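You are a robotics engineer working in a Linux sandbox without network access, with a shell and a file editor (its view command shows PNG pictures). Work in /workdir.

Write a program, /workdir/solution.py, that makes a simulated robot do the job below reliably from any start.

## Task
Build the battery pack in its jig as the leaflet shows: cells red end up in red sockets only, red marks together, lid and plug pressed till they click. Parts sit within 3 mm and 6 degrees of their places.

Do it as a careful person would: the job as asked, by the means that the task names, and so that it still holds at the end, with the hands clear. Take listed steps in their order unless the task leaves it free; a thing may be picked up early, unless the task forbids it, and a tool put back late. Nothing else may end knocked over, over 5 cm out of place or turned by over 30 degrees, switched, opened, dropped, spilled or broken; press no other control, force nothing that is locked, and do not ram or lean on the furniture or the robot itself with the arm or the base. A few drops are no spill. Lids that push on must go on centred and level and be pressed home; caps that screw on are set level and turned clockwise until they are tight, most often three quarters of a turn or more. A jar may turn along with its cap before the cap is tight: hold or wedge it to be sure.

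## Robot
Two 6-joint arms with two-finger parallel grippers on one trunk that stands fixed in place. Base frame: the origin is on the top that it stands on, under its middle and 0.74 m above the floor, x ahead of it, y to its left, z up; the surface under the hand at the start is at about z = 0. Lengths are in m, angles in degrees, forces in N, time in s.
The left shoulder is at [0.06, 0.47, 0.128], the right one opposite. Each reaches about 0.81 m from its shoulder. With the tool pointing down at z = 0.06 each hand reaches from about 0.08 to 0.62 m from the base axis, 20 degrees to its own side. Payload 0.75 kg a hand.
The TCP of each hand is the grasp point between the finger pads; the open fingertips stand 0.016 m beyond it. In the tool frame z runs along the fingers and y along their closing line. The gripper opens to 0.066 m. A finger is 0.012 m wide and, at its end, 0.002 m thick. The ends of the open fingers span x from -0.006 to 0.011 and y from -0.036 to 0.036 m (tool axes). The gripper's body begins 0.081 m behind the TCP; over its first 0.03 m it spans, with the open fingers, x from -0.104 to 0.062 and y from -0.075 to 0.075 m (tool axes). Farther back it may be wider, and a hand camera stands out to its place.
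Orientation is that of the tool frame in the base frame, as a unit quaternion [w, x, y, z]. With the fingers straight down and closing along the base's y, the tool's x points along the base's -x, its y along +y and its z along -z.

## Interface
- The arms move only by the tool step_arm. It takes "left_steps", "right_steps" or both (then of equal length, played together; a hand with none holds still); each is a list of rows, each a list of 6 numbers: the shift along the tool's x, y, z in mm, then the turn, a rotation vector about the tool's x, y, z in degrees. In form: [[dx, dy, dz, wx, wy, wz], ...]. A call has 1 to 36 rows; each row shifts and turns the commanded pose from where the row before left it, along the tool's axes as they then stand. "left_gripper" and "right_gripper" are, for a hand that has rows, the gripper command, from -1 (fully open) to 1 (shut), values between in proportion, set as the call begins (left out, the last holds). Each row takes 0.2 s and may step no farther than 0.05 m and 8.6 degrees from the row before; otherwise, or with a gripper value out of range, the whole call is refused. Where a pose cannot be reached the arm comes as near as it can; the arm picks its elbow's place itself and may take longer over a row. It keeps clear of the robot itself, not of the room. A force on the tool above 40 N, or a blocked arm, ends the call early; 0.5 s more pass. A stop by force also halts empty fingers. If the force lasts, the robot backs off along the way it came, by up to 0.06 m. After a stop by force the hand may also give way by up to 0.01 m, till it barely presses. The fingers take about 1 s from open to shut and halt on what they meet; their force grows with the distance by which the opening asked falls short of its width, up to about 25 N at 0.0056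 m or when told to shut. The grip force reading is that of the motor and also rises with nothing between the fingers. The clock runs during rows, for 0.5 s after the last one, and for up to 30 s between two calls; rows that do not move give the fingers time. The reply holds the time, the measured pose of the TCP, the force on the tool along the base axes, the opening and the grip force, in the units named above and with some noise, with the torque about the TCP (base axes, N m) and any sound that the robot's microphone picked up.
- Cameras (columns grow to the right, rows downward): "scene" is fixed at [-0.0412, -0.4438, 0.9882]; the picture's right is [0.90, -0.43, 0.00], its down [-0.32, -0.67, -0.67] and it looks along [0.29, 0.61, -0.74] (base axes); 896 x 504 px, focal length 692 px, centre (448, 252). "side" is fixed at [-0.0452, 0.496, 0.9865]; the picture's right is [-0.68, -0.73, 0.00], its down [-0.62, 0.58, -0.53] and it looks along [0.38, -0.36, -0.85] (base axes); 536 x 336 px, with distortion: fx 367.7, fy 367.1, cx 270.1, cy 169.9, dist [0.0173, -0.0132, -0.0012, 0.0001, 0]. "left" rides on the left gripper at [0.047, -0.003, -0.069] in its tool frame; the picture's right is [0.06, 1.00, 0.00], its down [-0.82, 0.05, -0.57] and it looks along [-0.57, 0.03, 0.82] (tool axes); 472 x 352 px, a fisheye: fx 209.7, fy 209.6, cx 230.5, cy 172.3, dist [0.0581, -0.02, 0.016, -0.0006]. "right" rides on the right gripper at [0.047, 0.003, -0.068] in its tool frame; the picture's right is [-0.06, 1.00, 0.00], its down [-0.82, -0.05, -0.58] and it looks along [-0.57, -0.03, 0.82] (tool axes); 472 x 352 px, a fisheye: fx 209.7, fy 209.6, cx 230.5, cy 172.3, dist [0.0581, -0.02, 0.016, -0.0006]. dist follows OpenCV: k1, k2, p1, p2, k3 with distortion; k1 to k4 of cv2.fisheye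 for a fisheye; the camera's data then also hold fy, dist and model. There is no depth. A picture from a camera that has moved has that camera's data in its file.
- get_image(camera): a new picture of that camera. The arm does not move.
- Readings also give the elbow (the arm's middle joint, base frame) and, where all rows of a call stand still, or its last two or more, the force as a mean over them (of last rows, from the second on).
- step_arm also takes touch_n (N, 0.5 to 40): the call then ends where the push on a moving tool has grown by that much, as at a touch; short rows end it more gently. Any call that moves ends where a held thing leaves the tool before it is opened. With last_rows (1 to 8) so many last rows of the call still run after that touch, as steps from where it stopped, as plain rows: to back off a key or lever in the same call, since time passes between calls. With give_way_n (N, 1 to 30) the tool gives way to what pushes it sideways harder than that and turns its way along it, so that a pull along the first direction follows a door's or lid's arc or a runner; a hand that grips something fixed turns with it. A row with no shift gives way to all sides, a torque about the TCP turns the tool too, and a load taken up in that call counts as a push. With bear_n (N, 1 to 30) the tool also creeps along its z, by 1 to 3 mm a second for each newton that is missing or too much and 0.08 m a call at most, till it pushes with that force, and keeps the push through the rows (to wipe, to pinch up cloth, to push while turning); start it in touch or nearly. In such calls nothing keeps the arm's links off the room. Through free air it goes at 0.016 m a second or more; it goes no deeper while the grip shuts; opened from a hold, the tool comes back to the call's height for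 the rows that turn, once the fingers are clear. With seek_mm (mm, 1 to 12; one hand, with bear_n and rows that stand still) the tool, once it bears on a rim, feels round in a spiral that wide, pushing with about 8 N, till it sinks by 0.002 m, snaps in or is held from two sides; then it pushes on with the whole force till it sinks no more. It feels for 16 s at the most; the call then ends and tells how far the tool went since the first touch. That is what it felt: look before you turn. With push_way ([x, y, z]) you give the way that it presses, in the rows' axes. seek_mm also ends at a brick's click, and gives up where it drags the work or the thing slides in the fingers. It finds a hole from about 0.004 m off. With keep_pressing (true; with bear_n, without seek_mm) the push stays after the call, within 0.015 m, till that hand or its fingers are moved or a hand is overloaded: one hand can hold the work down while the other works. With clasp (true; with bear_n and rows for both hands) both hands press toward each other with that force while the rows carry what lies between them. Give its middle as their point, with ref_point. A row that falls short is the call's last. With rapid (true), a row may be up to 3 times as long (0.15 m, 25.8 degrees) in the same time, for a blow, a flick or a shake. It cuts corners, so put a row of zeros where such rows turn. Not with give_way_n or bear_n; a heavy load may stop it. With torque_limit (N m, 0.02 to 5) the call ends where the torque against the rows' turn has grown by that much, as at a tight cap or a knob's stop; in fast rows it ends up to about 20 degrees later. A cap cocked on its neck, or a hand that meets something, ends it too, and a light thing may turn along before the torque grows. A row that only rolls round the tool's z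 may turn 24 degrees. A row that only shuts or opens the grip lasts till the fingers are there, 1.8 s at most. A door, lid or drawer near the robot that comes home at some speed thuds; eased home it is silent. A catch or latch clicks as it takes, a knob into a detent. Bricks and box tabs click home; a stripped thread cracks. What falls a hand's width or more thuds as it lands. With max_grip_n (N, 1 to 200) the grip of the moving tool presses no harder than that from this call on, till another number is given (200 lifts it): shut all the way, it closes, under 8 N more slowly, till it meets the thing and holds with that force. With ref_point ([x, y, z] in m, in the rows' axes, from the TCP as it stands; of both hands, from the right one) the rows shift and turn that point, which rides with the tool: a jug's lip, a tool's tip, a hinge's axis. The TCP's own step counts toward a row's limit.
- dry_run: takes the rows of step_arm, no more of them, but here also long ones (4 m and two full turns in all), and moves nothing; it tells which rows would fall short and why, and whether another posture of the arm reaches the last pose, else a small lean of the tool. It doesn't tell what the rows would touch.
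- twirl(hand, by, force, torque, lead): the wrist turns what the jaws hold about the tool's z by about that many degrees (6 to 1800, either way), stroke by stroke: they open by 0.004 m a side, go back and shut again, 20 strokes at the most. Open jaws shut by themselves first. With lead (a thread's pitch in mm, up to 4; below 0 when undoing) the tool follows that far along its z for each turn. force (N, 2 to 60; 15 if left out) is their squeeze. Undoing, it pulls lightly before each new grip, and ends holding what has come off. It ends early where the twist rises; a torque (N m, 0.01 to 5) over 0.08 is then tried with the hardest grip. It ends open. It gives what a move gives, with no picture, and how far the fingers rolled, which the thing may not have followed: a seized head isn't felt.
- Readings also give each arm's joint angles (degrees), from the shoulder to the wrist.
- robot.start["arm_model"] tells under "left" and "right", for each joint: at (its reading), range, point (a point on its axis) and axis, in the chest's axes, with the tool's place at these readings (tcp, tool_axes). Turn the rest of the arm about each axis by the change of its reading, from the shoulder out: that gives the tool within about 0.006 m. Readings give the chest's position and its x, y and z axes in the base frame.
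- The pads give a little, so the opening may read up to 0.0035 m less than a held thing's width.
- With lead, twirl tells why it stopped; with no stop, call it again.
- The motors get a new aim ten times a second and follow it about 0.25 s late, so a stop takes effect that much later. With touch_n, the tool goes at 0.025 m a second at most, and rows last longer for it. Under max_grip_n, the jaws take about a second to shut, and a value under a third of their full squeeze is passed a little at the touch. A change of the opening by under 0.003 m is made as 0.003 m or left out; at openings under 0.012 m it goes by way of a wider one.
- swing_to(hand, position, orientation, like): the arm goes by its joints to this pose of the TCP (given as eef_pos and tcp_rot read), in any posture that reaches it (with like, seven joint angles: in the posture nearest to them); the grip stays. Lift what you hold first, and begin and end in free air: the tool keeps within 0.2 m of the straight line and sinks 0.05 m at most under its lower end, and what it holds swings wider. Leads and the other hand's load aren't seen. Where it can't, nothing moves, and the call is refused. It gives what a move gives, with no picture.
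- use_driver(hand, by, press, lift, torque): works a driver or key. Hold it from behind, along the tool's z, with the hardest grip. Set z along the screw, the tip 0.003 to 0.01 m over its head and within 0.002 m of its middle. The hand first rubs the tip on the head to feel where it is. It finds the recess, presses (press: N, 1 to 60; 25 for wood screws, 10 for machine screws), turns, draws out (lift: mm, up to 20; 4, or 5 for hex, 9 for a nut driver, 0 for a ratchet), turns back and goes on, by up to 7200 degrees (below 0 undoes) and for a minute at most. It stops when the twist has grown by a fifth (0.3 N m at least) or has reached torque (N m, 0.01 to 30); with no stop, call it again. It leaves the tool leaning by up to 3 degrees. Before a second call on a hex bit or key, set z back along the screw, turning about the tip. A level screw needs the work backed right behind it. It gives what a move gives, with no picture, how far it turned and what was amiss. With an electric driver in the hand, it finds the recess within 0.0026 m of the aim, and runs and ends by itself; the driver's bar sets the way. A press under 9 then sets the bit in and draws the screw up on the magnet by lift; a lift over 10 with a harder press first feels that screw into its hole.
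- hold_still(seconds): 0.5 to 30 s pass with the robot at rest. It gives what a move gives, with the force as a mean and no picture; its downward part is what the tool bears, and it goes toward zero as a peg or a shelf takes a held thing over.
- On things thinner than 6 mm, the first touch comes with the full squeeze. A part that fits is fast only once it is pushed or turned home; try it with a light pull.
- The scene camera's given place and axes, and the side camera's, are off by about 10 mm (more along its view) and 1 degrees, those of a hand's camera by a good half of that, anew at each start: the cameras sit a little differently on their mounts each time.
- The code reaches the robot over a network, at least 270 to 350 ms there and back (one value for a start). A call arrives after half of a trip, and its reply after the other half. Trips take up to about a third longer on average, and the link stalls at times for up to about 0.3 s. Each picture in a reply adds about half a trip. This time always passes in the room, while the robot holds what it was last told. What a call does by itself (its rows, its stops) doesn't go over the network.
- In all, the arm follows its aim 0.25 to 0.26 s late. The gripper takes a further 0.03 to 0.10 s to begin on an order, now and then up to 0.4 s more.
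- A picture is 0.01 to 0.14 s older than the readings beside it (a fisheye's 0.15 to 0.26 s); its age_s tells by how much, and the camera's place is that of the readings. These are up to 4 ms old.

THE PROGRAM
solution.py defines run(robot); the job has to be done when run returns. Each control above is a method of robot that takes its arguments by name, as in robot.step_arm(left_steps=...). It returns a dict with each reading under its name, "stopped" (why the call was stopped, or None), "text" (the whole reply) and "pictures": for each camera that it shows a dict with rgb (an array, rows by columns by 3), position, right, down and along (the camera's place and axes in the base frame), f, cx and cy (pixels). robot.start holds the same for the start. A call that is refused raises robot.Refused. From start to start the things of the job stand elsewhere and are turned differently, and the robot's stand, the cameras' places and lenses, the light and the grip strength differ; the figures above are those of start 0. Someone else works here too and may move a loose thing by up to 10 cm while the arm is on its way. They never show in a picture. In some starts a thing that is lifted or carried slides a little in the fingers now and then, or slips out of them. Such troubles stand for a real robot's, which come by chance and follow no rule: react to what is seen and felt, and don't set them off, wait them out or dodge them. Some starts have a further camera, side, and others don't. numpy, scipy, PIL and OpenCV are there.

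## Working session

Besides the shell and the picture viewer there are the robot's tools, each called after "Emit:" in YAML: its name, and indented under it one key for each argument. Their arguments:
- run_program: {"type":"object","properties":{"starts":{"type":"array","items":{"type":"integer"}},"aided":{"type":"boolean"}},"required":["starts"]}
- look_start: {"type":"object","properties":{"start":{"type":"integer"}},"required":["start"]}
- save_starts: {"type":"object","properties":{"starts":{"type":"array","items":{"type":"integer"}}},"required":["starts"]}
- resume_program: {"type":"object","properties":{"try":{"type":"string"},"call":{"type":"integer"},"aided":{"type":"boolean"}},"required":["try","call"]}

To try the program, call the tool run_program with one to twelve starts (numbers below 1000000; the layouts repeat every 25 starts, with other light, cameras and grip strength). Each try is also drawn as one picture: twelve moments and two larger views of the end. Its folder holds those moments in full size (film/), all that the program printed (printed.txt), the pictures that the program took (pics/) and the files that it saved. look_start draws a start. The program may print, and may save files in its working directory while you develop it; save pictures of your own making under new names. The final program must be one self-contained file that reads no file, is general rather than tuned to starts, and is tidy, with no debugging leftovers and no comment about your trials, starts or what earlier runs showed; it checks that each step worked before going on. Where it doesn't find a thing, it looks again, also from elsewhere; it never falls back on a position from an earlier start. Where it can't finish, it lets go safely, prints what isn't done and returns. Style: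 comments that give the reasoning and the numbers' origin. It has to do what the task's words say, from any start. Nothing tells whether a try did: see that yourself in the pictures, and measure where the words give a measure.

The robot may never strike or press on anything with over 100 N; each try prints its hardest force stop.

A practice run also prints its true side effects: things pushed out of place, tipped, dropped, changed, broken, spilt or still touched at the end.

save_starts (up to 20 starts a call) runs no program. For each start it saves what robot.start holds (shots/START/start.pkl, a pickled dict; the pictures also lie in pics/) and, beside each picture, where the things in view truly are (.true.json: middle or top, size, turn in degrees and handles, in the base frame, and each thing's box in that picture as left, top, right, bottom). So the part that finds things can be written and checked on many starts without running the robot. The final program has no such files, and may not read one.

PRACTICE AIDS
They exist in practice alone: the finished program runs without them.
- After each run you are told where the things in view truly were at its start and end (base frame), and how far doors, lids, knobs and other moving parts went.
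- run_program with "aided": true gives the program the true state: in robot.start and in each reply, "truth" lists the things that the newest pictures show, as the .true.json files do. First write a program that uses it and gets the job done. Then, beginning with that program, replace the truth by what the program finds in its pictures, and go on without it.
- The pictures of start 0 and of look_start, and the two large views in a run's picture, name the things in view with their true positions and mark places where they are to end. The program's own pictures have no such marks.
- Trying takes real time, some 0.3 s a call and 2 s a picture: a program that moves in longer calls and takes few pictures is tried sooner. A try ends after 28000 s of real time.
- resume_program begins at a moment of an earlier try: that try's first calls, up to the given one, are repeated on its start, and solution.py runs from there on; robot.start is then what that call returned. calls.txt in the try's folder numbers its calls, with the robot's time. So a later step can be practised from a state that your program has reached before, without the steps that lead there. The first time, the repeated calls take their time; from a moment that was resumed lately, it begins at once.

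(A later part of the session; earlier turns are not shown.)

Emit:
run_program:
  starts: [0,2,3,4,7,12,16]
  aided: true

```text
start 0: the program ran to its end; ended at 1004 s after 594 calls; force stops 0; side effects: none; picture: runs/019_start0/film.png
truly, at the start (base frame, m): pack base middle [0.215, 0.142, 0.043], turned 91.0 degrees; pack cell middle [0.186, 0.227, 0.035], turned -143.0 degrees; pack cell middle [0.229, 0.412, 0.04], turned -99.0 degrees; pack cell middle [0.264, 0.49, 0.035], turned 26.0 degrees; pack cell middle [0.273, 0.356, 0.04], turned -99.0 degrees; pack cell middle [0.449, 0.254, 0.035], turned -2.0 degrees; pack cell middle [0.332, 0.396, 0.04], turned -99.0 degrees; pack casing middle [0.44, 0.064, 0.035], turned -172.0 degrees; contact lid middle [0.487, -0.027, 0.01], turned 11.0 degrees; safety plug middle [0.449, 0.504, 0.007], turned 15.0 degrees; cell stand middle [0.277, 0.38, 0.011], turned -99.0 degrees; motor arm middle [0.387, -0.273, 0.018], turned -89.0 degrees; motor arm middle [0.458, -0.273, 0.018], turned -86.0 degrees; motor arm middle [0.315, -0.273, 0.018], turned -93.0 degrees; leaflet middle [0.679, -0.505, 0.133], turned -90.0 degrees; motor arm middle [0.252, -0.273, 0.018], turned -88.0 degrees
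truly, at the end (base frame, m): pack base middle [0.36, 0.215, 0.051], turned -90.0 degrees; pack cell middle [0.348, 0.24, 0.051], turned -169.0 degrees; pack cell middle [0.373, 0.19, 0.051], turned -34.0 degrees; pack cell middle [0.348, 0.19, 0.051], turned -48.0 degrees; pack cell middle [0.373, 0.24, 0.051], turned -115.0 degrees; pack cell middle [0.373, 0.215, 0.051], turned 34.0 degrees; pack cell middle [0.348, 0.215, 0.051], turned -123.0 degrees; pack casing middle [0.36, 0.215, 0.051], turned 90.0 degrees; contact lid middle [0.36, 0.215, 0.097], turned -90.0 degrees; safety plug middle [0.36, 0.227, 0.113], turned 91.0 degrees; motor arm middle [0.387, -0.273, 0.018], turned -89.0 degrees; motor arm middle [0.458, -0.273, 0.018], turned -86.0 degrees; motor arm middle [0.315, -0.273, 0.018], turned -93.0 degrees; cell stand middle [0.276, 0.38, 0.011], turned -99.0 degrees; leaflet middle [0.679, -0.505, 0.133], turned -90.0 degrees; motor arm middle [0.252, -0.273, 0.018], turned -88.0 degrees
lid: a finger met something beside the lid
The battery pack is built.

start 2: the program ran to its end; ended at 1130 s after 668 calls; force stops 0; side effects: none; picture: runs/019_start2/film.png
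truly, at the start (base frame, m): pack base middle [0.256, 0.06, 0.043], turned 160.0 degrees; pack cell middle [0.173, 0.225, 0.035], turned 0.0 degrees; pack cell middle [0.298, 0.414, 0.04], turned -90.0 degrees; pack cell middle [0.458, 0.461, 0.035], turned -119.0 degrees; pack cell middle [0.35, 0.366, 0.04], turned -90.0 degrees; pack cell middle [0.514, 0.25, 0.035], turned -168.0 degrees; pack cell middle [0.402, 0.414, 0.04], turned -90.0 degrees; pack casing middle [0.485, -0.018, 0.035], turned 13.0 degrees; contact lid middle [0.37, 0.028, 0.01], turned -87.0 degrees; safety plug middle [0.496, 0.325, 0.007], turned 179.0 degrees; cell stand middle [0.35, 0.39, 0.011], turned -90.0 degrees; motor arm middle [0.387, -0.273, 0.018], turned -89.0 degrees; motor arm middle [0.458, -0.273, 0.018], turned -86.0 degrees; motor arm middle [0.315, -0.273, 0.018], turned -93.0 degrees; leaflet middle [0.679, -0.505, 0.133], turned -90.0 degrees; motor arm middle [0.252, -0.273, 0.018], turned -88.0 degrees
truly, at the end (base frame, m): pack base middle [0.361, 0.214, 0.051], turned -90.0 degrees; pack cell middle [0.348, 0.19, 0.051], turned -19.0 degrees; pack cell middle [0.348, 0.215, 0.051], turned -124.0 degrees; pack cell middle [0.373, 0.215, 0.051], turned -122.0 degrees; pack cell middle [0.373, 0.24, 0.051], turned -123.0 degrees; pack cell middle [0.348, 0.24, 0.051], turned 125.0 degrees; pack cell middle [0.372, 0.19, 0.051], turned 162.0 degrees; pack casing middle [0.36, 0.215, 0.051], turned 90.0 degrees; contact lid middle [0.361, 0.215, 0.097], turned -91.0 degrees; safety plug middle [0.36, 0.227, 0.113], turned 90.0 degrees; motor arm middle [0.387, -0.273, 0.018], turned -89.0 degrees; motor arm middle [0.458, -0.273, 0.018], turned -86.0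 degrees; motor arm middle [0.315, -0.273, 0.018], turned -93.0 degrees; cell stand middle [0.35, 0.39, 0.011], turned -90.0 degrees; leaflet middle [0.679, -0.505, 0.133], turned -90.0 degrees; motor arm middle [0.252, -0.273, 0.018], turned -88.0 degrees
cell 3: the held thing left the tool
lid: the held thing left the tool
The battery pack is built.

start 3: the program ran to its end; ended at 856 s after 547 calls; force stops 0; side effects: none; picture: runs/019_start3/film.png
truly, at the start (base frame, m): pack base middle [0.214, -0.005, 0.043], turned -43.0 degrees; pack cell middle [0.199, 0.321, 0.035], turned -73.0 degrees; pack cell middle [0.275, 0.416, 0.04], turned -92.0 degrees; pack cell middle [0.327, 0.414, 0.04], turned -92.0 degrees; pack cell middle [0.325, 0.366, 0.04], turned -92.0 degrees; pack cell middle [0.511, 0.32, 0.035], turned -102.0 degrees; pack cell middle [0.379, 0.412, 0.04], turned -92.0 degrees; pack casing middle [0.227, 0.179, 0.035], turned 86.0 degrees; contact lid middle [0.461, 0.018, 0.01], turned 132.0 degrees; safety plug middle [0.505, 0.478, 0.007], turned 74.0 degrees; motor arm middle [0.387, -0.273, 0.018], turned -89.0 degrees; cell stand middle [0.326, 0.39, 0.011], turned -92.0 degrees; motor arm middle [0.458, -0.273, 0.018], turned -86.0 degrees; motor arm middle [0.315, -0.273, 0.018], turned -93.0 degrees; leaflet middle [0.679, -0.505, 0.133], turned -90.0 degrees; motor arm middle [0.252, -0.273, 0.018], turned -88.0 degrees
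truly, at the end (base frame, m): pack base middle [0.36, 0.215, 0.051], turned -90.0 degrees; pack cell middle [0.373, 0.215, 0.051], turned -31.0 degrees; pack cell middle [0.348, 0.215, 0.051], turned -123.0 degrees; pack cell middle [0.348, 0.19, 0.051], turned -109.0 degrees; pack cell middle [0.372, 0.19, 0.051], turned 146.0 degrees; pack cell middle [0.348, 0.24, 0.051], turned -175.0 degrees; pack cell middle [0.372, 0.24, 0.051], turned -124.0 degrees; pack casing middle [0.36, 0.215, 0.051], turned 90.0 degrees; contact lid middle [0.36, 0.215, 0.098], turned -90.0 degrees; safety plug middle [0.36, 0.227, 0.115], turned 88.0 degrees; motor arm middle [0.387, -0.273, 0.018], turned -89.0 degrees; motor arm middle [0.458, -0.273, 0.018], turned -86.0 degrees; motor arm middle [0.315, -0.273, 0.018], turned -93.0 degrees; cell stand middle [0.326, 0.39, 0.011], turned -92.0 degrees; leaflet middle [0.679, -0.505, 0.133], turned -90.0 degrees; plug stand middle [0.485, 0.375, 0.007], turned -90.0 degrees
The battery pack is built.

start 4: the program ran to its end; ended at 956 s after 593 calls; force stops 0; side effects: none; picture: runs/019_start4/film.png
truly, at the start (base frame, m): pack base middle [0.206, 0.12, 0.043], turned 89.0 degrees; pack cell middle [0.171, 0.292, 0.035], turned 180.0 degrees; pack cell middle [0.288, 0.388, 0.04], turned -72.0 degrees; pack cell middle [0.337, 0.405, 0.04], turned -72.0 degrees; pack cell middle [0.352, 0.359, 0.04], turned -72.0 degrees; pack cell middle [0.476, 0.272, 0.035], turned 157.0 degrees; pack cell middle [0.386, 0.421, 0.04], turned -72.0 degrees; pack casing middle [0.5, -0.004, 0.035], turned 86.0 degrees; contact lid middle [0.384, -0.038, 0.01], turned 53.0 degrees; safety plug middle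 [0.492, 0.494, 0.007], turned 87.0 degrees; cell stand middle [0.344, 0.382, 0.011], turned -72.0 degrees; motor arm middle [0.387, -0.273, 0.018], turned -89.0 degrees; motor arm middle [0.458, -0.273, 0.018], turned -86.0 degrees; motor arm middle [0.315, -0.273, 0.018], turned -93.0 degrees; plug stand middle [0.485, 0.375, 0.007], turned -90.0 degrees; leaflet middle [0.679, -0.505, 0.133], turned -90.0 degrees
truly, at the end (base frame, m): pack base middle [0.36, 0.215, 0.051], turned -90.0 degrees; pack cell middle [0.372, 0.214, 0.051], turned -123.0 degrees; pack cell middle [0.348, 0.215, 0.051], turned -101.0 degrees; pack cell middle [0.348, 0.189, 0.051], turned -114.0 degrees; pack cell middle [0.372, 0.19, 0.051], turned -11.0 degrees; pack cell middle [0.348, 0.24, 0.051], turned 99.0 degrees; pack cell middle [0.373, 0.24, 0.051], turned -101.0 degrees; pack casing middle [0.361, 0.214, 0.051], turned 90.0 degrees; contact lid middle [0.361, 0.214, 0.098], turned -90.0 degrees; safety plug middle [0.36, 0.226, 0.114], turned 88.0 degrees; motor arm middle [0.387, -0.273, 0.018], turned -89.0 degrees; motor arm middle [0.458, -0.273, 0.018], turned -86.0 degrees; cell stand middle [0.344, 0.382, 0.011], turned -72.0 degrees; motor arm middle [0.315, -0.273, 0.018], turned -93.0 degrees; leaflet middle [0.679, -0.505, 0.133], turned -90.0 degrees; plug stand middle [0.485, 0.375, 0.007], turned -90.0 degrees
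The battery pack is built.

start 7: the program ran to its end; ended at 88 s after 48 calls; force stops 0; side effects: cp plug is still touched; picture: runs/019_start7/film.png
truly, at the start (base frame, m): pack base middle [0.312, 0.074, 0.043], turned -178.0 degrees; pack cell middle [0.251, 0.182, 0.035], turned 1.0 degrees; pack cell middle [0.282, 0.423, 0.04], turned -88.0 degrees; pack cell middle [0.339, 0.493, 0.035], turned -108.0 degrees; pack cell middle [0.336, 0.377, 0.04], turned -88.0 degrees; pack cell middle [0.494, 0.234, 0.035], turned -8.0 degrees; pack cell middle [0.386, 0.427, 0.04], turned -88.0 degrees; pack casing middle [0.481, 0.124, 0.035], turned -118.0 degrees; contact lid middle [0.323, -0.039, 0.01], turned -112.0 degrees; safety plug middle [0.415, 0.299, 0.015], turned -23.0 degrees; motor arm middle [0.387, -0.273, 0.018], turned -89.0 degrees; motor arm middle [0.458, -0.273, 0.018], turned -86.0 degrees; motor arm middle [0.315, -0.273, 0.018], turned -93.0 degrees; leaflet middle [0.679, -0.505, 0.133], turned -90.0 degrees; motor arm middle [0.252, -0.273, 0.018], turned -88.0 degrees; cell stand middle [0.335, 0.401, 0.011], turned -88.0 degrees
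truly, at the end (base frame, m): pack base middle [0.312, 0.074, 0.043], turned -178.0 degrees; pack cell middle [0.251, 0.182, 0.035], turned 1.0 degrees; pack cell middle [0.282, 0.423, 0.04], turned -88.0 degrees; pack cell middle [0.339, 0.493, 0.035], turned -108.0 degrees; pack cell middle [0.336, 0.377, 0.04], turned -88.0 degrees; pack cell middle [0.494, 0.234, 0.035], turned -8.0 degrees; pack cell middle [0.386, 0.427, 0.04], turned -88.0 degrees; pack casing middle [0.481, 0.124, 0.035], turned -118.0 degrees; contact lid middle [0.323, -0.039, 0.01], turned -112.0 degrees; safety plug middle [0.414, 0.3, 0.044], turned -23.0 degrees; plug stand middle [0.485, 0.375, 0.007], turned -90.0 degrees; cell stand middle [0.335, 0.401, 0.011], turned -88.0 degrees; leaflet middle [0.652, 0.185, 0.133], turned -90.0 degrees; motor arm middle [0.387, -0.273, 0.018], turned -89.0 degrees; motor arm middle [0.458, -0.273, 0.018], turned -86.0 degrees; motor arm middle [0.315, -0.273, 0.018], turned -93.0 degrees
plug: there is no room to set the plug down
plug: there is no room to set the plug down
plug: there is no room to set the plug down
plug: there is no room to set the plug down
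plug: there is no room to set the plug down
plug: there is no room to set the plug down
plug: there is no room to set the plug down
plug: there is no room to set the plug down
Stopped: gave up on the plug.
hand: there is no room to set the plug down
hand: there is no room to set the plug down
Not done: base, cell 1, cell 2, cell 3, cell 4, cell 5, cell 6, casing, lid, plug.

start 12: the program ran to its end; ended at 83 s after 45 calls; force stops 0; side effects: cp plug is still touched; picture: runs/019_start12/film.png
truly, at the start (base frame, m): pack base middle [0.203, 0.035, 0.043], turned -70.0 degrees; pack cell middle [0.157, 0.321, 0.035], turned -100.0 degrees; pack cell middle [0.249, 0.392, 0.04], turned -76.0 degrees; pack cell middle [0.441, 0.495, 0.035], turned -75.0 degrees; pack cell middle [0.311, 0.357, 0.04], turned -76.0 degrees; pack cell middle [0.464, 0.282, 0.035], turned -75.0 degrees; pack cell middle [0.35, 0.416, 0.04], turned -76.0 degrees; pack casing middle [0.221, 0.172, 0.035], turned -68.0 degrees; contact lid middle [0.461, 0.02, 0.01], turned -52.0 degrees; safety plug middle [0.465, 0.382, 0.012], turned 150.0 degrees; motor arm middle [0.387, -0.273, 0.018], turned -89.0 degrees; motor arm middle [0.458, -0.273, 0.018], turned -86.0 degrees; motor arm middle [0.315, -0.273, 0.018], turned -93.0 degrees; leaflet middle [0.679, -0.505, 0.133], turned -90.0 degrees; motor arm middle [0.252, -0.273, 0.018], turned -88.0 degrees; cell stand middle [0.306, 0.381, 0.011], turned -76.0 degrees
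truly, at the end (base frame, m): pack base middle [0.203, 0.035, 0.043], turned -70.0 degrees; pack cell middle [0.157, 0.321, 0.035], turned -100.0 degrees; pack cell middle [0.249, 0.392, 0.04], turned -76.0 degrees; pack cell middle [0.441, 0.495, 0.035], turned -75.0 degrees; pack cell middle [0.311, 0.357, 0.04], turned -76.0 degrees; pack cell middle [0.464, 0.282, 0.035], turned -75.0 degrees; pack cell middle [0.35, 0.416, 0.04], turned -76.0 degrees; pack casing middle [0.221, 0.172, 0.035], turned -68.0 degrees; contact lid middle [0.461, 0.02, 0.01], turned -52.0 degrees; safety plug middle [0.464, 0.38, 0.041], turned 147.0 degrees; plug stand middle [0.44, 0.379, 0.007], turned -95.0 degrees; cell stand middle [0.306, 0.381, 0.011], turned -76.0 degrees; leaflet middle [0.656, 0.288, 0.133], turned -93.0 degrees; motor arm middle [0.387, -0.273, 0.018], turned -89.0 degrees; motor arm middle [0.458, -0.273, 0.018], turned -86.0 degrees; motor arm middle [0.315, -0.273, 0.018], turned -93.0 degrees
plug: there is no room to set the plug down
plug: there is no room to set the plug down
plug: there is no room to set the plug down
plug: there is no room to set the plug down
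plug: there is no room to set the plug down
plug: there is no room to set the plug down
plug: there is no room to set the plug down
plug: there is no room to set the plug down
Stopped: gave up on the plug.
hand: there is no room to set the plug down
hand: there is no room to set the plug down
Not done: base, cell 1, cell 2, cell 3, cell 4, cell 5, cell 6, casing, lid, plug.

start 16: the program ran to its end; ended at 1174 s after 745 calls; force stops 0; side effects: none; picture: runs/019_start16/film.png
truly, at the start (base frame, m): pack base middle [0.17, 0.215, 0.043], turned 124.0 degrees; pack cell middle [0.298, 0.082, 0.035], turned 0.0 degrees; pack cell middle [0.245, 0.412, 0.04], turned -93.0 degrees; pack cell middle [0.272, 0.489, 0.035], turned 127.0 degrees; pack cell middle [0.295, 0.362, 0.04], turned -93.0 degrees; pack cell middle [0.479, 0.202, 0.035], turned -151.0 degrees; pack cell middle [0.349, 0.407, 0.04], turned -93.0 degrees; pack casing middle [0.508, 0.109, 0.035], turned -130.0 degrees; contact lid middle [0.381, 0.007, 0.01], turned 105.0 degrees; safety plug middle [0.531, 0.342, 0.007], turned -28.0 degrees; motor arm middle [0.387, -0.273, 0.018], turned -89.0 degrees; motor arm middle [0.458, -0.273, 0.018], turned -86.0 degrees; motor arm middle [0.315, -0.273, 0.018], turned -93.0 degrees; cell stand middle [0.296, 0.386, 0.011], turned -93.0 degrees; leaflet middle [0.679, -0.505, 0.133], turned -90.0 degrees; motor arm middle [0.252, -0.273, 0.018], turned -88.0 degrees
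truly, at the end (base frame, m): pack base middle [0.361, 0.215, 0.051], turned -90.0 degrees; pack cell middle [0.373, 0.214, 0.051], turned 57.0 degrees; pack cell middle [0.373, 0.189, 0.051], turned -110.0 degrees; pack cell middle [0.348, 0.19, 0.051], turned 33.0 degrees; pack cell middle [0.373, 0.24, 0.051], turned -86.0 degrees; pack cell middle [0.348, 0.239, 0.051], turned 131.0 degrees; pack cell middle [0.348, 0.214, 0.051], turned -124.0 degrees; pack casing middle [0.361, 0.215, 0.051], turned -90.0 degrees; contact lid middle [0.361, 0.215, 0.097], turned -90.0 degrees; safety plug middle [0.36, 0.226, 0.113], turned 91.0 degrees; motor arm middle [0.387, -0.273, 0.018], turned -89.0 degrees; motor arm middle [0.458, -0.273, 0.018], turned -86.0 degrees; motor arm middle [0.315, -0.273, 0.018], turned -93.0 degrees; cell stand middle [0.296, 0.386, 0.011], turned -93.0 degrees; leaflet middle [0.679, -0.505, 0.133], turned -90.0 degrees; plug stand middle [0.485, 0.375, 0.007], turned -90.0 degrees
base: it is not in its seat
cell 1: it is not in its seat
cell 1: the cell did not go in
The battery pack is built.
```

```bash
cd /workdir && python dev/summ.py 019; cat runs/019_start7/log.txt | cut -c1-260 | head -40; grep -n -A45 'STEP base' runs/019_start16/log.txt | cut -c1-230 | head -120
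```

```text
start0 BUILT casing:1~+29s lid:1(Fli)<a finger met something beside the l>!(Fli)P plug:1s~+12s t 1004.3 cpu 33
start2 BUILT c1:1~+40s c3:1[DROP +2s [pick]]! c5:7ss~+29s~+83s~+119s~+122s casing:1(Fca) lid:1[DROP +3s [pick]]! t 1129.5 cpu 41
start3 BUILT casing:1~+28s plug:1s(Fpl) t 855.5 cpu 31
start4 BUILT casing:1(Fca) lid:2(Fli) plug:1s(Fpl)~+8s t 955.5 cpu 33
start7 FAILED pre:0~+2s<there is no room to set the plug do>xN<gave up on the plug.><there is no room to set the plug do>xN<base, cell 1, cell 2, cell 3, cell > t 87.8 cpu 22
start12 FAILED pre:0(Fpl)<there is no room to set the plug do>xN<gave up on the plug.><there is no room to set the plug do>xN<base, cell 1, cell 2, cell 3, cell > t 81.9 cpu 22
start16 BUILT base:5!<it is not in its seat> c1:1~+2s!<it is not in its seat>![MISSED pack base [0.36, 0.216, 0.055] tilt 4]~+9s<the cell did not go in> c2:2~+9s~+36s c3:1~+2s~+10s c4:2~+24s~+32s c6:2~+2s casing:1(Fca)~+7s~+26s~+36s lid:3~+13s plug:2ss~+2s! t 1173.4 cpu 51
 SURVEY pic 14 jig [351 209   8]; cell stand [329 395  12]; plug stand [478 367   8]; base [301  69  44]; casing [471 117  36]; lid [310 -45  10]; cell1 [486 227  34]; cell1 [334 488  36]; cell1 [241 177  36]; cell-1 [330 372  41]; cell-1 [381 420  41]; cell-1
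 PICK plug [407.7 292.9  15.2] firm 21.9 30 tilt 30 cost 6.3 q [-43.  23. 104.  31.  67.  55.]
   fit plug pic15 q0.96 n54 [-0.2 -0.7  0.2 -0.  -0.   0.8] at [407.5 292.2  15.4]
   fit plug pic16 q0.93 n74 [ 0.2 -0.3  0.1 -0.   0.  -0.5] at [407.7 292.   15.5]
   fit plug(held) pic17 q0.76 n58 [-0.1 -0.6 -0.  -0.2  0.2  0.1] at [407.  292.4  45.3]
   fit plug pic17 q0.84 n76 [-0.4 -0.8  1.7 -6.6 -0.6 -0.6] at [406.7 292.2  47. ]
   fit plug pic17 q1.00 n79 [-0.2 -0.8  7.2 -4.3  3.1  0.3] at [406.9 292.2  46.5]
 SLID plug +2s [ 0.2  0.2 -2.1  1.1 -5.2  0.2] pic 17
PRINT plug: there is no room to set the plug down
PRINT plug: there is no room to set the plug down
PRINT plug: there is no room to set the plug down
PRINT plug: there is no room to set the plug down
PRINT plug: there is no room to set the plug down
PRINT plug: there is no room to set the plug down
PRINT plug: there is no room to set the plug down
PRINT plug: there is no room to set the plug down
PRINT Stopped: gave up on the plug.
PRINT hand: there is no room to set the plug down
PRINT hand: there is no room to set the plug down
PRINT Not done: base, cell 1, cell 2, cell 3, cell 4, cell 5, cell 6, casing, lid, plug.
END t 87.8 cpu 22
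2:STEP base t 48.6
3- PICK base [171.8 214.   43.9] firm 51.7 66 tilt 1 cost 0.1 q [-66.  -1. 132.  -0.  48. -11.]
4-   fit base pic15 q0.84 n534 [-0.5  1.  -0.   0.4  0.3 -0.3] at [171.4 214.5   0. ]
5-   fit base pic16 q0.64 n757 [-0.4  0.6 -0.3  0.1  0.1 -0. ] at [171.  215.1  -0.2]
6-   fit base(held) pic17 q0.50 n755 [ 1.5 -1.3  0.7 -1.3 -0.8 -0.4] at [172.2 217.1  27.2]
7-   fit base pic17 q0.52 n735 [ 1.1 -1.2  1.6  0.1 -0.   0.1] at [171.8 217.2  28.1]
8-   fit base pic17 q0.52 n733 [ 1.1 -1.2  7.6  0.1 -0.   0.1] at [171.8 217.2  28.1]
9-   fit base(held) pic18 q0.46 n753 [-0.1  2.1  0.6  1.5  0.4  0.6] at [361.6 209.1 101.1]
10-   fit base pic18 q0.46 n739 [-0.4  1.7  1.5 -0.   0.3  0.1] at [361.4 208.7 102.1]
11-   fit base pic18 q0.46 n735 [-0.4  1.7  7.5 -0.   0.3  0.1] at [361.4 208.7 102.1]
12-   fit jig pic18 q0.00 n0 [0. 0. 0. 0. 0. 0.] at [362.1 212.7   0. ]
13-   fit base(held) pic19 q0.48 n746 [-0.2  1.4  1.3  0.7  0.1  0.2] at [361.1 209.7  16.8]
14-   fit base pic19 q0.48 n740 [-0.3  1.8  1.5  0.   0.2  0.1] at [361.1 210.1  17. ]
15-   fit base pic19 q0.48 n741 [-0.3  1.8  7.5  0.   0.2  0.1] at [361.1 210.1  17. ]
16-   fit jig pic19 q0.55 n118 [ 0.3 -0.8 -0.  -0.  -0.   0.2] at [362.4 211.9  -0. ]
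17-  line [ 0.   0.6 10.2 -0.5 -0.   0.4] -> [-0.1  0.2  5.6 -0.3 -0.1  0.4] F [-2.1, 2.6, 9.7]
18-  line [-0.1  0.2  5.6 -0.3 -0.1  0.4] -> [ 0.4  0.3 12.1 -0.  -0.1  0.3] F [3.2, -1.7, -3.4]
19-   fit base(held) pic20 q0.45 n739 [-0.1  1.5  0.7  0.1  0.3  0.6] at [363.3 209.7  17.7]
20-   fit base pic20 q0.47 n705 [-0.3  1.3  1.5 -1.4  0.2  0.1] at [363.1 209.6  18.5]
21-   fit base pic20 q0.47 n704 [-0.3  1.3  7.5 -1.4  0.2  0.1] at [363.1 209.6  18.5]
22-   fit jig pic20 q0.62 n120 [ 0.2 -0.3 -0.  -0.   0.  -0.1] at [362.6 211.6  -0. ]
23-  line [-0.9  0.3 10.6 -0.8  0.1  0.1] -> [ 0.1 -0.6  4.8 -0.5 -0.   0.2] F [-2.8, 3.8, 7.7]
24-  line [ 0.1 -0.6  4.8 -0.5 -0.   0.2] -> [ 0.5 -1.8 10.5 -0.4  0.2  0.2] F [0.0, -1.1, -6.2]
25-   fit base(held) pic21 q0.47 n732 [-0.1  1.4  0.7 -0.6  0.3  0.5] at [363.4 206.9  16.5]
26-   fit base pic21 q0.50 n692 [-0.4  1.1  1.5 -1.9  0.4  0.2] at [363.1 206.7  17.3]
27-   fit base pic21 q0.50 n691 [-0.4  1.1  7.5 -1.9  0.4  0.2] at [363.1 206.7  17.3]
28-   fit jig pic21 q0.62 n121 [-0.  -0.2 -0.  -0.   0.   0. ] at [362.5 211.4  -0. ]
29-  line [-1.1  0.9 10.  -0.4 -0.3  0.2] -> [ 0.2 -2.3  5.4 -0.4 -0.1  0.3] F [-8.0, 6.8, 5.2]
30-  line [ 0.2 -2.3  5.4 -0.4 -0.1  0.3] -> [ 1.4 -4.1 12.  -0.7 -0.3  0.3] F [2.2, -2.4, -5.2]
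31-   fit base(held) pic22 q0.49 n729 [-0.1  1.3  0.8 -0.7  0.3  0.5] at [364.2 204.7  18. ]
32-   fit base pic22 q0.50 n690 [-0.4  1.1  1.5 -1.9  0.4  0.2] at [363.9 204.4  18.8]
33-   fit base pic22 q0.50 n690 [-0.4  1.1  7.5 -1.9  0.4  0.2] at [363.9 204.4  18.8]
34-   fit jig pic22 q0.62 n120 [-0. -0. -0. -0.  0. -0.] at [362.5 211.4  -0. ]
35-   fit base(held) pic23 q0.48 n730 [-0.   1.4  0.7 -0.6  0.3  0.6] at [364.9 202.3  28.8]
36-   fit base pic23 q0.50 n691 [-0.4  1.1  1.5 -1.9  0.4  0.2] at [364.5 202.   29.7]
37-   fit base pic23 q0.50 n691 [-0.4  1.1  7.5 -1.9  0.4  0.2] at [364.5 202.   29.6]
38-   fit base(held) pic24 q0.44 n727 [-0.   1.3  0.7 -0.4  0.3  0.6] at [361.3 208.9  99.2]
39-   fit base pic24 q0.45 n691 [-0.4  1.   1.6 -2.   0.3  0.1] at [361.  208.6 100.2]
40-   fit base pic24 q0.45 n691 [-0.4  1.   7.6 -2.   0.3  0.1] at [361.  208.6 100.2]
41-   fit jig pic24 q0.00 n0 [0. 0. 0. 0. 0. 0.] at [362.5 211.4   0. ]
42-   fit base(held) pic25 q0.47 n730 [-0.   1.4  0.7 -0.5  0.3  0.6] at [361.8 209.2  16.8]
43-   fit base pic25 q0.49 n690 [-0.4  1.   1.6 -1.9  0.4  0.2] at [361.4 208.9  17.7]
44-   fit base pic25 q0.49 n689 [-0.4  1.   7.6 -1.9  0.4  0.2] at [361.4 208.9  17.7]
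45-   fit jig pic25 q0.62 n117 [-0.1 -0.2 -0.  -0.   0.  -0.1] at [362.4 211.2  -0. ]
46-  line [ 0.1 -1.  12.6 -0.2 -0.3  0.1] -> [-0.4  1.7  4.9  0.1 -0.  -0.4] F [-1.2, 2.7, 9.1]
47-  line [-0.4  1.7  4.9  0.1 -0.  -0.4] -> [-1.3  3.1  9.7  0.1  0.1 -0.5] F [-0.3, -0.7, -6.0]
```

```bash
cd /workdir && cat runs/019_start12/log.txt | cut -c1-330 | head -8; sed -n 48,140p runs/019_start16/log.txt | grep -v '^   fit base pic' | cut -c1-200
```

```text
 SURVEY pic 14 jig [350 211   8]; cell stand [296 378  13]; plug stand [431 375   8]; base [191  32  43]; casing [210 169  36]; lid [450  15  10]; cell1 [454 278  36]; cell1 [432 491  36]; cell-1 [302 355  40]; cell-1 [341 414  40]; cell1 [147 319  36]; cell-1 [240 389  41]; plug [456 377  13]; leaflet [651 285 128]
 PICK plug [455.5 377.5  13.1] FETCH 30 42 tilt 11 cost 10.6 q [-13.  27.  93.  -1.  71.  19.]
   fit plug pic15 q0.78 n65 [ 0.1 -0.2  0.5  0.1 -0.1  0.2] at [455.6 377.3  13.6]
   fit plug pic16 q0.76 n95 [ 0.2  0.3 -1.2 -0.   0.  -0. ] at [455.8 377.6  12.4]
   fit plug(held) pic17 q0.76 n86 [-0.5 -0.1 -0.1  0.5  0.1 -0.5] at [454.4 376.5  41.2]
   fit plug pic17 q0.81 n86 [-0.1 -0.3 -1.4  0.5 -1.8 -0.4] at [454.8 376.4  39.9]
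   fit plug pic17 q0.75 n88 [ 0.3 -0.5  2.8 -1.8 -5.  -0.3] at [455.2 376.2  38.1]
PRINT plug: there is no room to set the plug down
   fit base(held) pic26 q0.46 n715 [-0.   1.1  0.6 -1.3  0.4  0.6] at [361.1 211.4  15.7]
   fit jig pic26 q0.61 n122 [ 0.2 -0.1 -0.   0.   0.  -0.1] at [362.6 211.   -0. ]
  line [-1.3  0.9  9.5 -0.6  0.4  0. ] -> [-0.   1.   3.8 -0.1  0.1  0.1] F [-4.6, 4.6, 6.3]
  line [-0.   1.   3.8 -0.1  0.1  0.1] -> [ 0.   0.1  3.4 -0.3 -0.   0.3] F [-3.7, 4.2, 19.6]
   fit base(held) pic27 q0.46 n701 [-0.1  0.5  0.6 -2.9  0.6  0.7] at [362.8 207.9   9.4]
 INSPECT False inf [ 0.4 -2.5  2.3] pic 29
PRINT base: it is not in its seat
 INSPECT True 2.5 [ 0.4 -2.2  2.5] pic 31
   fit pack pic31 q0.58 n864 [-0.1  1.6  0.  -0.  -0.   0.1] at [363.  210.5   8. ]
STEP cell 1 t 213.6
 PICK cell [351.5 404.5  40.4] firm 21 40 tilt 1 cost 0.0 q [-13.  -3. 123.   1.  60.   2.]
   fit cell pic32 q0.86 n84 [-0.3  0.6 -0.  -0.3  0.2  0. ] at [351.2 405.2  40.3]
   fit cell pic33 q0.87 n100 [-0.3 -0.2 -0.3 -0.1  0.2  0. ] at [351.  405.   39.9]
   fit cell(held) pic34 q0.50 n113 [ 1.3 -0.1  0.1  0.6  1.9  0. ] at [349.9 405.2  67.5]
   fit cell pic34 q0.63 n106 [ 2.4 -0.4  1.4  0.  -0.5 -0. ] at [350.9 404.9  68.8]
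   fit cell pic34 q0.61 n106 [ 2.5 -0.5  6.9 -0.  -0.4 -0. ] at [351.1 404.9  68.3]
 SLID cell +2s [-2.2  0.2 -1.4 -0.2 -0.4  0. ] pic 34
   fit cell(held) pic35 q0.58 n108 [-0.2  0.1  0.  -0.1  0.4 -0. ] at [347.5 211.1 139.2]
   fit cell pic35 q0.56 n110 [-0.3  0.3  1.  -0.2  0.3  0. ] at [347.4 211.3 140.1]
   fit cell pic35 q0.54 n107 [ 0.4 -0.4  3.9  0.1  0.5  0. ] at [348.1 210.6 137. ]
   fit pack pic35 q0.42 n372 [-0.1  0.1  0.  -0.  -0.   0.3] at [362.8 210.6   8. ]
   fit cell(held) pic36 q0.68 n106 [-0.4 -0.1 -0.1 -0.2  0.4  0. ] at [348.3 212.5  74.4]
   fit cell pic36 q0.70 n109 [-0.3 -0.2 -0.4 -0.3  0.6  0. ] at [348.4 212.4  74. ]
   fit cell pic36 q0.68 n107 [-0.2 -0.2  5.4 -0.3  0.6 -0. ] at [348.4 212.3  73.8]
   fit pack pic36 q0.30 n404 [-0.3  0.8  0.  -0.   0.   0.4] at [362.5 211.4   8. ]
  line [ 0.2  0.3 24.6 -0.  -0.   0. ] -> [-0.4  0.8 15.1  0.1 -0.1  0. ] F [-0.4, -0.4, 2.1]
  line [-0.4  0.8 15.1  0.1 -0.1  0. ] -> [-0.2  0.8 12.2  0.1 -0.2  0. ] F [0.9, 0.0, 1.7]
   fit cell(held) pic37 q0.65 n60 [-0.3  0.1 -0.  -0.2  0.5  0. ] at [347.9 212.5  61.2]
   fit cell pic37 q0.66 n58 [-0.5  0.2  0.   0.   0.8  0. ] at [347.8 212.6  61.2]
   fit cell pic37 q0.67 n60 [-0.3 -0.1  5.7 -0.2  0.6 -0. ] at [348.  212.3  60.9]
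   fit cell pic39 q0.69 n127 [-1.4  3.9  2.6 -3.5  0.1 -0. ] at [349.2 214.4  53.6]
   fit cell pic39 q0.21 n154 [-1.3  1.8 -0.1  0.4  1.5  0. ] at [349.2 212.3  61.9]
   fit cell pic39 q0.33 n187 [-2.1  2.  -1.9  0.7  1.6  0. ] at [348.5 212.6  71.1]
 INSPECT False inf [-1.4  3.9  2.6] pic 39
PRINT cell 1: it is not in its seat
   fit cell pic41 q0.75 n129 [-0.6  3.1  3.6 -4.9 -0.6 -0. ] at [349.9 213.7  54.6]
   fit cell pic41 q0.28 n178 [-1.2  1.7  2.3  1.2  0.9  0. ] at [349.4 212.2  64.3]
   fit cell pic41 q0.32 n204 [-1.9  2.7 -0.1 -0.3  1.   0. ] at [348.6 213.2  72.9]
 INSPECT False inf [-0.6  3.1  3.6] pic 41
 SURVEY pic 50 jig [363 211   8]; pack [363 211  52]; cell-1 [350 214  55]; cell stand [298 383  12]; plug stand [487 372   8]; casing [509 106  37]; lid [382   5  12]; cell1 [481 199  35]; cell1 [275
 TRUTH MISSED pack base [0.36, 0.216, 0.055] tilt 4 yaw -90.0 pic 50
 PICK cell [247.4 410.4  42.7] firm 21 40 tilt 1 cost 0.0 q [-18. -23. 142.   0.  61.  -3.]
   fit cell pic51 q0.75 n85 [-0.7  0.5 -0.5 -0.   0.3  0. ] at [246.7 410.9  42.1]
   fit cell pic52 q0.85 n97 [-0.3 -0.2 -0.5  0.   0.2  0. ] at [246.3 410.8  41.5]
   fit cell(held) pic53 q0.63 n112 [ 2.   0.7  0.1  2.1  0.3 -0. ] at [245.1 409.5  69.2]
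   fit cell pic53 q0.61 n110 [ 3.3  0.  -0.7  1.1 -1.3 -0. ] at [246.4 408.8  68.5]
   fit cell pic53 q0.61 n109 [ 3.4 -0.   5.1  1.  -1.3 -0. ] at [246.5 408.7  68.3]
   fit cell(held) pic54 q0.15 n108 [ 0.1  0.6 -0.   0.2 -0.1 -0. ] at [348.5 216.2 139.1]
   fit cell pic54 q0.60 n109 [ 0.9 -2.7  1.  -1.1 -1.   0.1] at [349.3 212.9 140. ]
   fit cell pic54 q0.50 n109 [ 0.6 -3.5  4.6 -0.8 -0.7  0. ] at [349.  212.1 137.7]
 SLID cell +9s [-2.2  0.4 -0.9 -1.  -1.1 -0. ] pic 54
   fit pack pic54 q0.58 n245 [-0.9  1.7  0.  -0.  -0.  -0.1] at [362.  212.3   8. ]
   fit cell(held) pic55 q0.64 n106 [-0.5 -0.   0.   0.1  0.9 -0. ] at [350.6 212.8 139.9]
   fit cell pic55 q0.62 n106 [-0.5  0.2  0.7 -0.   1.1 -0. ] at [350.6 213.  140.6]
   fit cell pic55 q0.55 n111 [-0.7 -0.5  4.3  0.3  1.2 -0. ] at [350.4 212.3 138.2]
   fit cell(held) pic56 q0.67 n106 [-0.5 -0.1 -0.  -0.   1.  -0. ] at [351.8 213.1 142.2]
   fit cell pic56 q0.64 n107 [-0.6  0.2  0.8 -0.1  1.1 -0. ] at [351.7 213.3 143.1]
   fit cell pic56 q0.57 n110 [-0.5 -0.5  4.3  0.3  1.   0. ] at [351.8 212.6 140.6]
   fit pack pic56 q0.60 n246 [ 0.1  0.3  0.  -0.   0.  -0.1] at [362.1 212.6   8. ]
   fit cell(held) pic57 q0.63 n105 [-0.8 -0.1 -0.  -0.   1.5 -0. ] at [349.2 214.8 140.2]
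   fit cell pic57 q0.59 n106 [-0.9  0.   0.7 -0.2  1.7 -0. ] at [349.2 214.9 140.9]
   fit cell pic57 q0.51 n107 [-0.8 -0.7  3.8  0.4  1.5  0. ] at [349.2 214.2 138. ]
   fit cell(held) pic58 q0.57 n105 [-0.8 -0.1 -0.  -0.   1.5 -0. ] at [349.9 214.9 140.2]
   fit cell pic58 q0.56 n110 [-0.8 -0.3 -0.6  0.1  1.6 -0. ] at [349.9 214.8 139.6]
   fit cell pic58 q0.53 n111 [-0.8 -0.7  3.8  0.4  1.5  0. ] at [349.9 214.4 138.1]
   fit pack pic58 q0.62 n249 [ 0.2  0.1  0.  -0.   0.  -0.2] at [362.3 212.7   8. ]
   fit cell(held) pic59 q0.55 n106 [-0.9 -0.2 -0.  -0.1  1.7 -0. ] at [350.6 213.  138.7]
   fit cell pic59 q0.56 n109 [-0.9 -0.2 -0.2 -0.   1.9 -0. ] at [350.6 213.  138.6]
   fit cell pic59 q0.50 n109 [-0.9 -0.7  3.7  0.4  1.7  0. ] at [350.6 212.4 136.5]
PRINT cell 1: the cell did not go in
   fit cell(held) pic60 q0.54 n105 [-0.8  0.1 -0.   0.4  1.4  0. ] at [260.2 223.2 137.2]
   fit cell pic60 q0.61 n107 [-1.2 -0.2 -1.1  0.7  2.   0. ] at [259.8 223.  136.1]
   fit cell pic60 q0.56 n112 [-1.3 -0.5  3.8  0.8  1.9  0. ] at [259.7 222.7 135. ]
 SETDOWN cell [259.8 219.4  34.9]
   fit cell pic62 q0.96 n27 [ 1.   1.5 -1.4 -1.2 -0.  -0. ] at [351.  214.2  49.6]
   fit cell pic62 q0.75 n95 [ 0.7  1.7 -8.6 -2.6 -0.4  0. ] at [350.7 214.4  53.4]
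   fit cell pic62 q0.30 n162 [-1.2  0.1 -2.9 -0.6  1.  -0. ] at [348.8 212.9  70.1]
 INSPECT True -1.4 [ 1.   1.5 -1.4] pic 62
   fit pack pic62 q0.50 n913 [ 0.1 -0.2  0.  -0.   0.   0.5] at [362.4 212.5   8. ]
STEP cell 2 t 404.1
 PICK cell [299.6  80.4  37.1] firm 21 40 tilt 0 cost 0.0 q [-58.  24.  85.   0.  70.   2.]
   fit cell pic63 q0.78 n94 [ 0.2 -0.2 -0.8 -0.2  0.  -0. ] at [299.8  80.3  36.4]
   fit cell pic64 q0.74 n111 [-0.   0.4 -0.5 -0.1 -0.  -0. ] at [299.8  80.6  36. ]
```

```bash
cd /workdir && cat dev/show.py | head -30; python dev/show.py 019_start16 17,19,26,27,28,29 1.5 2
```

```text
"""python dev/show.py RUN pic,pic,... [scale] [cols] [crop]  -> /tmp/s.png with the logged fits drawn"""
from t_cal import *
SH=dict(jig=JIG,base=BASE,casing=CASING,lid=LID,cell=CELL,plug=PLUG); SH['cell stand']=CELL_STAND; SH['plug stand']=PLUG_STAND
def loadrun(run):
    import glob
    D=pickle.load(open(glob.glob(f'/workdir/runs/{run}*/log.pkl')[0],'rb')); arm=Arm(R0); arm.mount,arm.offset,arm.flex=D['cal']
    def view(i):
        p=D['pics'][i]; arm.q=p['q']; arm.opening=p['opening']; return View(p['pic'],arm)
    return D,arm,view
def shp(s): return SH[s] if isinstance(s,str) else Shape(s)
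if __name__=='__main__':
    D,arm,view=loadrun(sys.argv[1]); sc=float(sys.argv[3]) if len(sys.argv)>3 else 1.5; cols=int(sys.argv[4]) if len(sys.argv)>4 else 2; crop=int(sys.argv[5]) if len(sys.argv)>5 else None
    ims=[]
    for i in map(int,sys.argv[2].split(',')):
        im=draw(view(i),[(shp(n),T,[(shp(m),U) for m,U in o]) for n,T,o,*_ in D['pics'][i]['fits']],sc=sc,crop=crop).copy()
        cv2.putText(im,str(i),(5,20),0,.7,(255,255,0),2); ims.append(im)
    while len(ims)%cols: ims.append(ims[0]*0)
    cv2.imwrite('/tmp/s.png',np.vstack([np.hstack(ims[k:k+cols]) for k in range(0,len(ims),cols)])[...,::-1])
```

View /tmp/s.png

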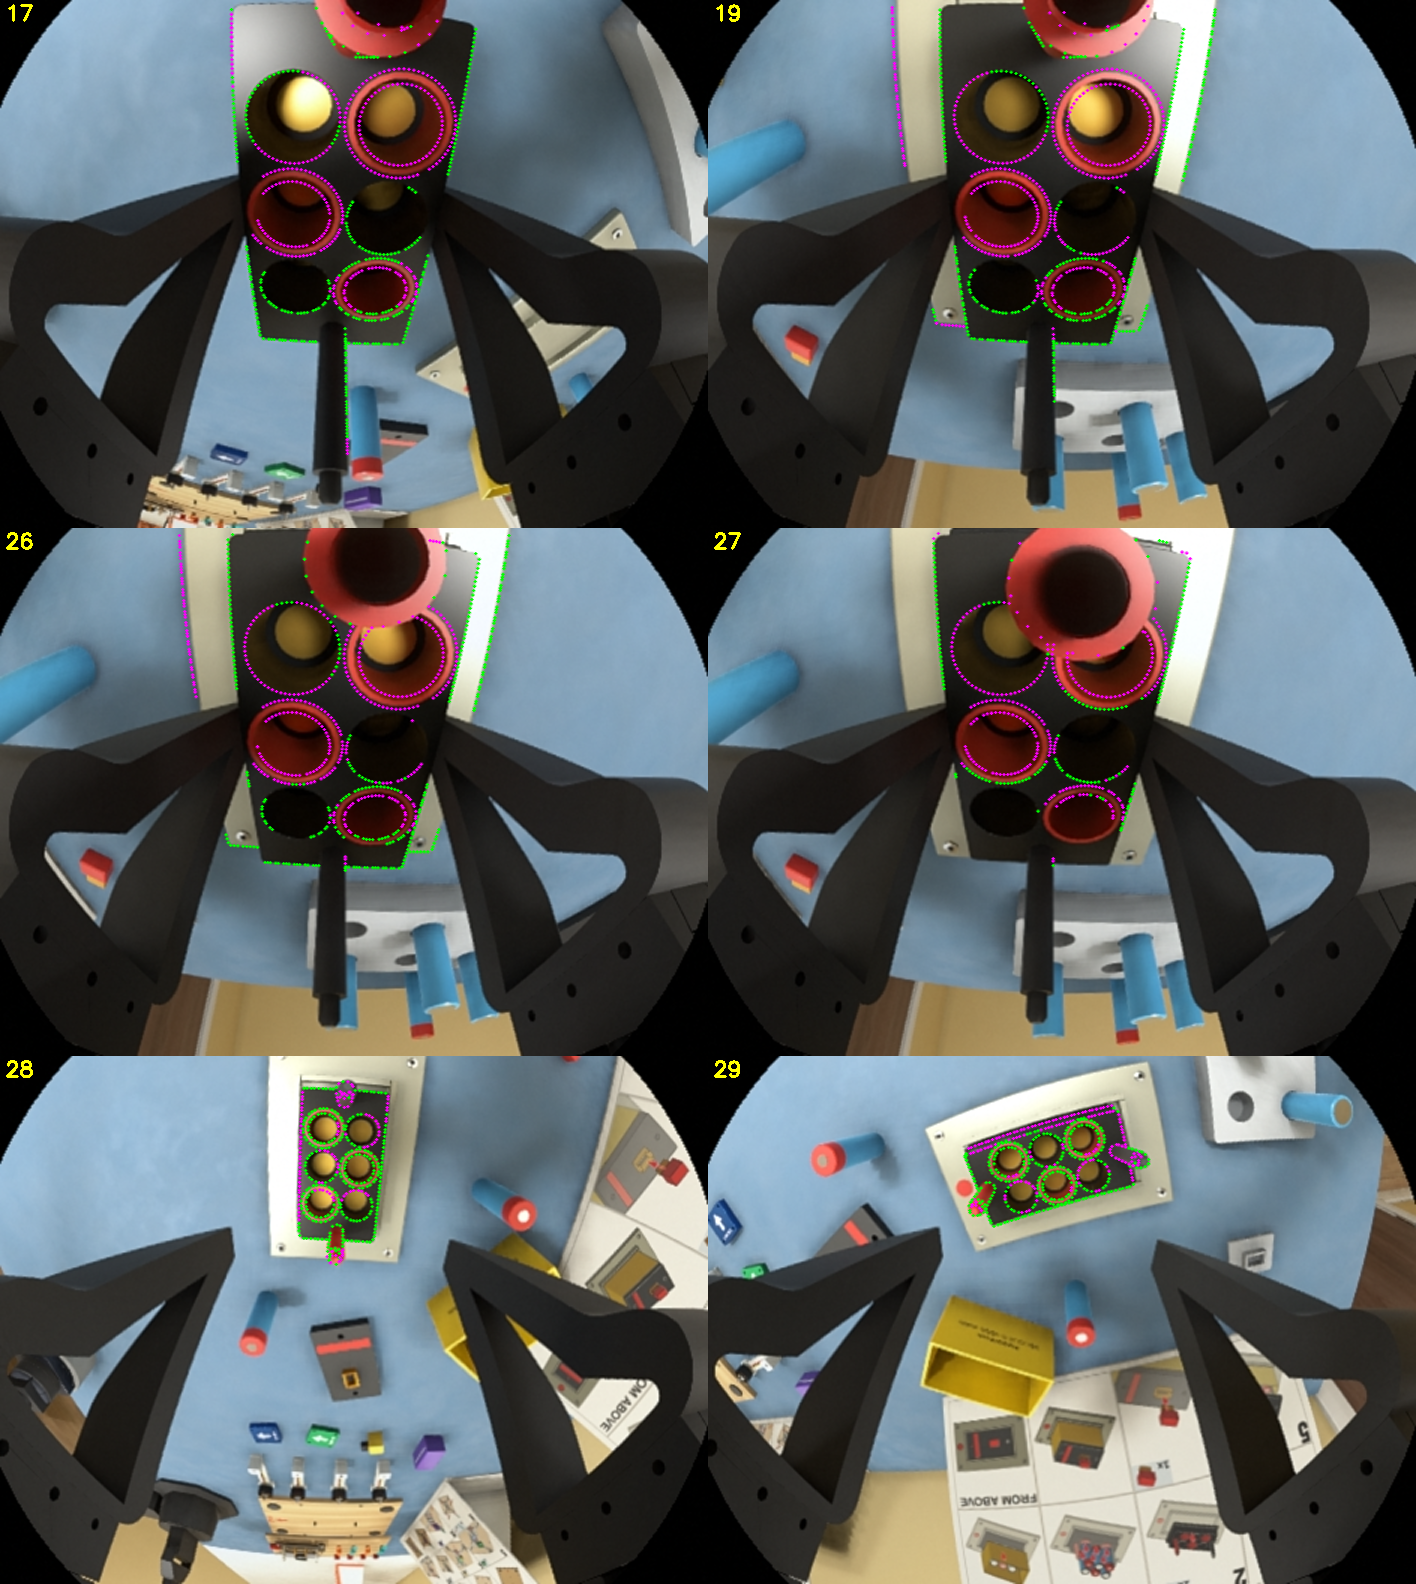

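```bash
cd /workdir && cat dev/t_cal2.py; cat dev/tru.py; python dev/t_cal2.py 019 2>&1 | cut -c1-250
```

```text
"""replay the calibration of logged tries"""
from t_det import *
import lib
def replay(run):
    D,arm,view=loadrun(run); arm.offset,arm.flex,arm.mount=np.zeros(6),np.zeros(6),MOUNT
    j=Job.__new__(Job); j.arm=arm; it=iter(range(99))
    j.views_from=lambda poses:[view(next(it)) for T in poses if reachable(T)]
    keep={}; orig=lib.calibrate
    def cal(*a): r=orig(*a); keep['r']=r; keep['a']=a; return r
    lib.calibrate=cal; V=j.calibrate(); lib.calibrate=orig
    return D,arm,view,j,V,keep
if __name__=='__main__':
  for pre in sys.argv[1:]:
   for r in sorted(glob.glob(f'/workdir/runs/{pre}*/log.pkl')):
    run=r.split('/')[3]; D,arm,view,j,V,keep=replay(run); jig,res,x=keep['r']
    print(run[4:],'res',res.round().astype(int),'mount',x[3:9]*U,'off',x[9:14]/DEG,'flex',x[14:18]/DEG*10,'sc%',round(x[18]*100,1),'fq',round(keep['a'][2].quality,2))
"""python dev/tru.py RUN name pic,pic : best logged fit against the truth (in my frame)"""
from show import *
NAMES={'pack base':'base','pack cell':'cell','pack casing':'casing','contact lid':'lid','safety plug':'plug','cell stand':'cell stand','plug stand':'plug stand'}
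def aligner(D):
    J=D['things'][0][1]; a=wrap(heading(J)+np.pi/2); c=apply(pose(p=SHOULDER)@flat(0,0,0,-a)@pose(p=-SHOULDER),J[:3,3])
    return J@inv(flat(.26+.05*round((c[0]-.26)/.05),.215,0,-np.pi/2))
def truth_near(D,A,i,name,p):
    c=[t for t in D['pics'][i]['truth'] or [] if NAMES.get(t['name'])==name]
    return min(c,key=lambda t:norm(apply(A,np.array(t['centre']))-p)) if c else None
if __name__=='__main__':
    D,arm,view=loadrun(sys.argv[1]); A=aligner(D); name=sys.argv[2]
    for i in map(int,sys.argv[3].split(',')):
        f=[x for x in D['pics'][i]['fits'] if x[3]==name]; p=apply(f[0][1],SH[name].middle) if f else np.zeros(3); t=truth_near(D,A,i,name,p)
        print(i,'fit',p*1e3,f and (round(np.arccos(f[0][1][2,2])/DEG,1),round(f[0][4],2)),'true',t and (apply(A,np.array(t['centre']))*1e3,t['tilt'],t['yaw'],t.get('foot_top_z')))
start0 res [1 2 2 1 1 1 1 1 1 1 1 1] mount [ -4.7   2.8 -10.6  -0.    0.4   0.3] off [ 0.1  0.1 -0.8 -0.6  0.4] flex [-0.  -0.6  0.1  0.3] sc% 0.2 fq 0.97
start12 res [1 2 3 1 2 1 1 2 2 3 2 3 1] mount [-6.2  1.9 -7.9 -0.4  0.3 -0.3] off [ 0.7 -0.1 -1.1  3.  -0.2] flex [-0.3 -1.1 -3.1 -0.5] sc% 0.6 fq 0.97
start16 res [2 1 2 4 1 1 1 1 3 3 2 7] mount [ 0.9  8.   0.8 -0.9  0.7  0.1] off [ 0.1  0.9 -0.8 -0.9  3.7] flex [-0.1 -2.6  0.3  2.5] sc% -0.2 fq 0.96
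start2 res [2 2 0 1 1 3 1 2 1 1 3 1] mount [ 7.1  2.5 11.8 -0.1  0.3 -0.5] off [ 0.   0.1  0.4 -0.3 -2.4] flex [ 0.  -0.5  0.9  0.7] sc% 0.2 fq 0.93
start3 res [1 2 1 1 2 3 2 1 1 1 1 1] mount [-3.6  6.4 -4.6 -0.3 -0.6 -0.1] off [ 0.5 -0.1  1.4 -0.1 -1.2] flex [-0.4 -0.8 -0.3  1.3] sc% 0.3 fq 0.96
start4 res [1 1 1 1 1 1 2 2 1 1 3 1] mount [-4.   3.7 -0.8 -0.4 -0.   0.6] off [ 0.3  0.3  2.4 -0.1  0.4] flex [-0.2 -0.9 -1.3 -0.3] sc% 0.0 fq 0.96
start7 res [2 2 1 1 2 2 1 2 1 1 1 2] mount [-6.5 -3.2 -0.8 -0.1 -0.3 -0.1] off [-0.2  0.3 -2.8  1.   0.3] flex [ 0.  -0.1 -1.6  0.8] sc% -0.0 fq 0.96
```

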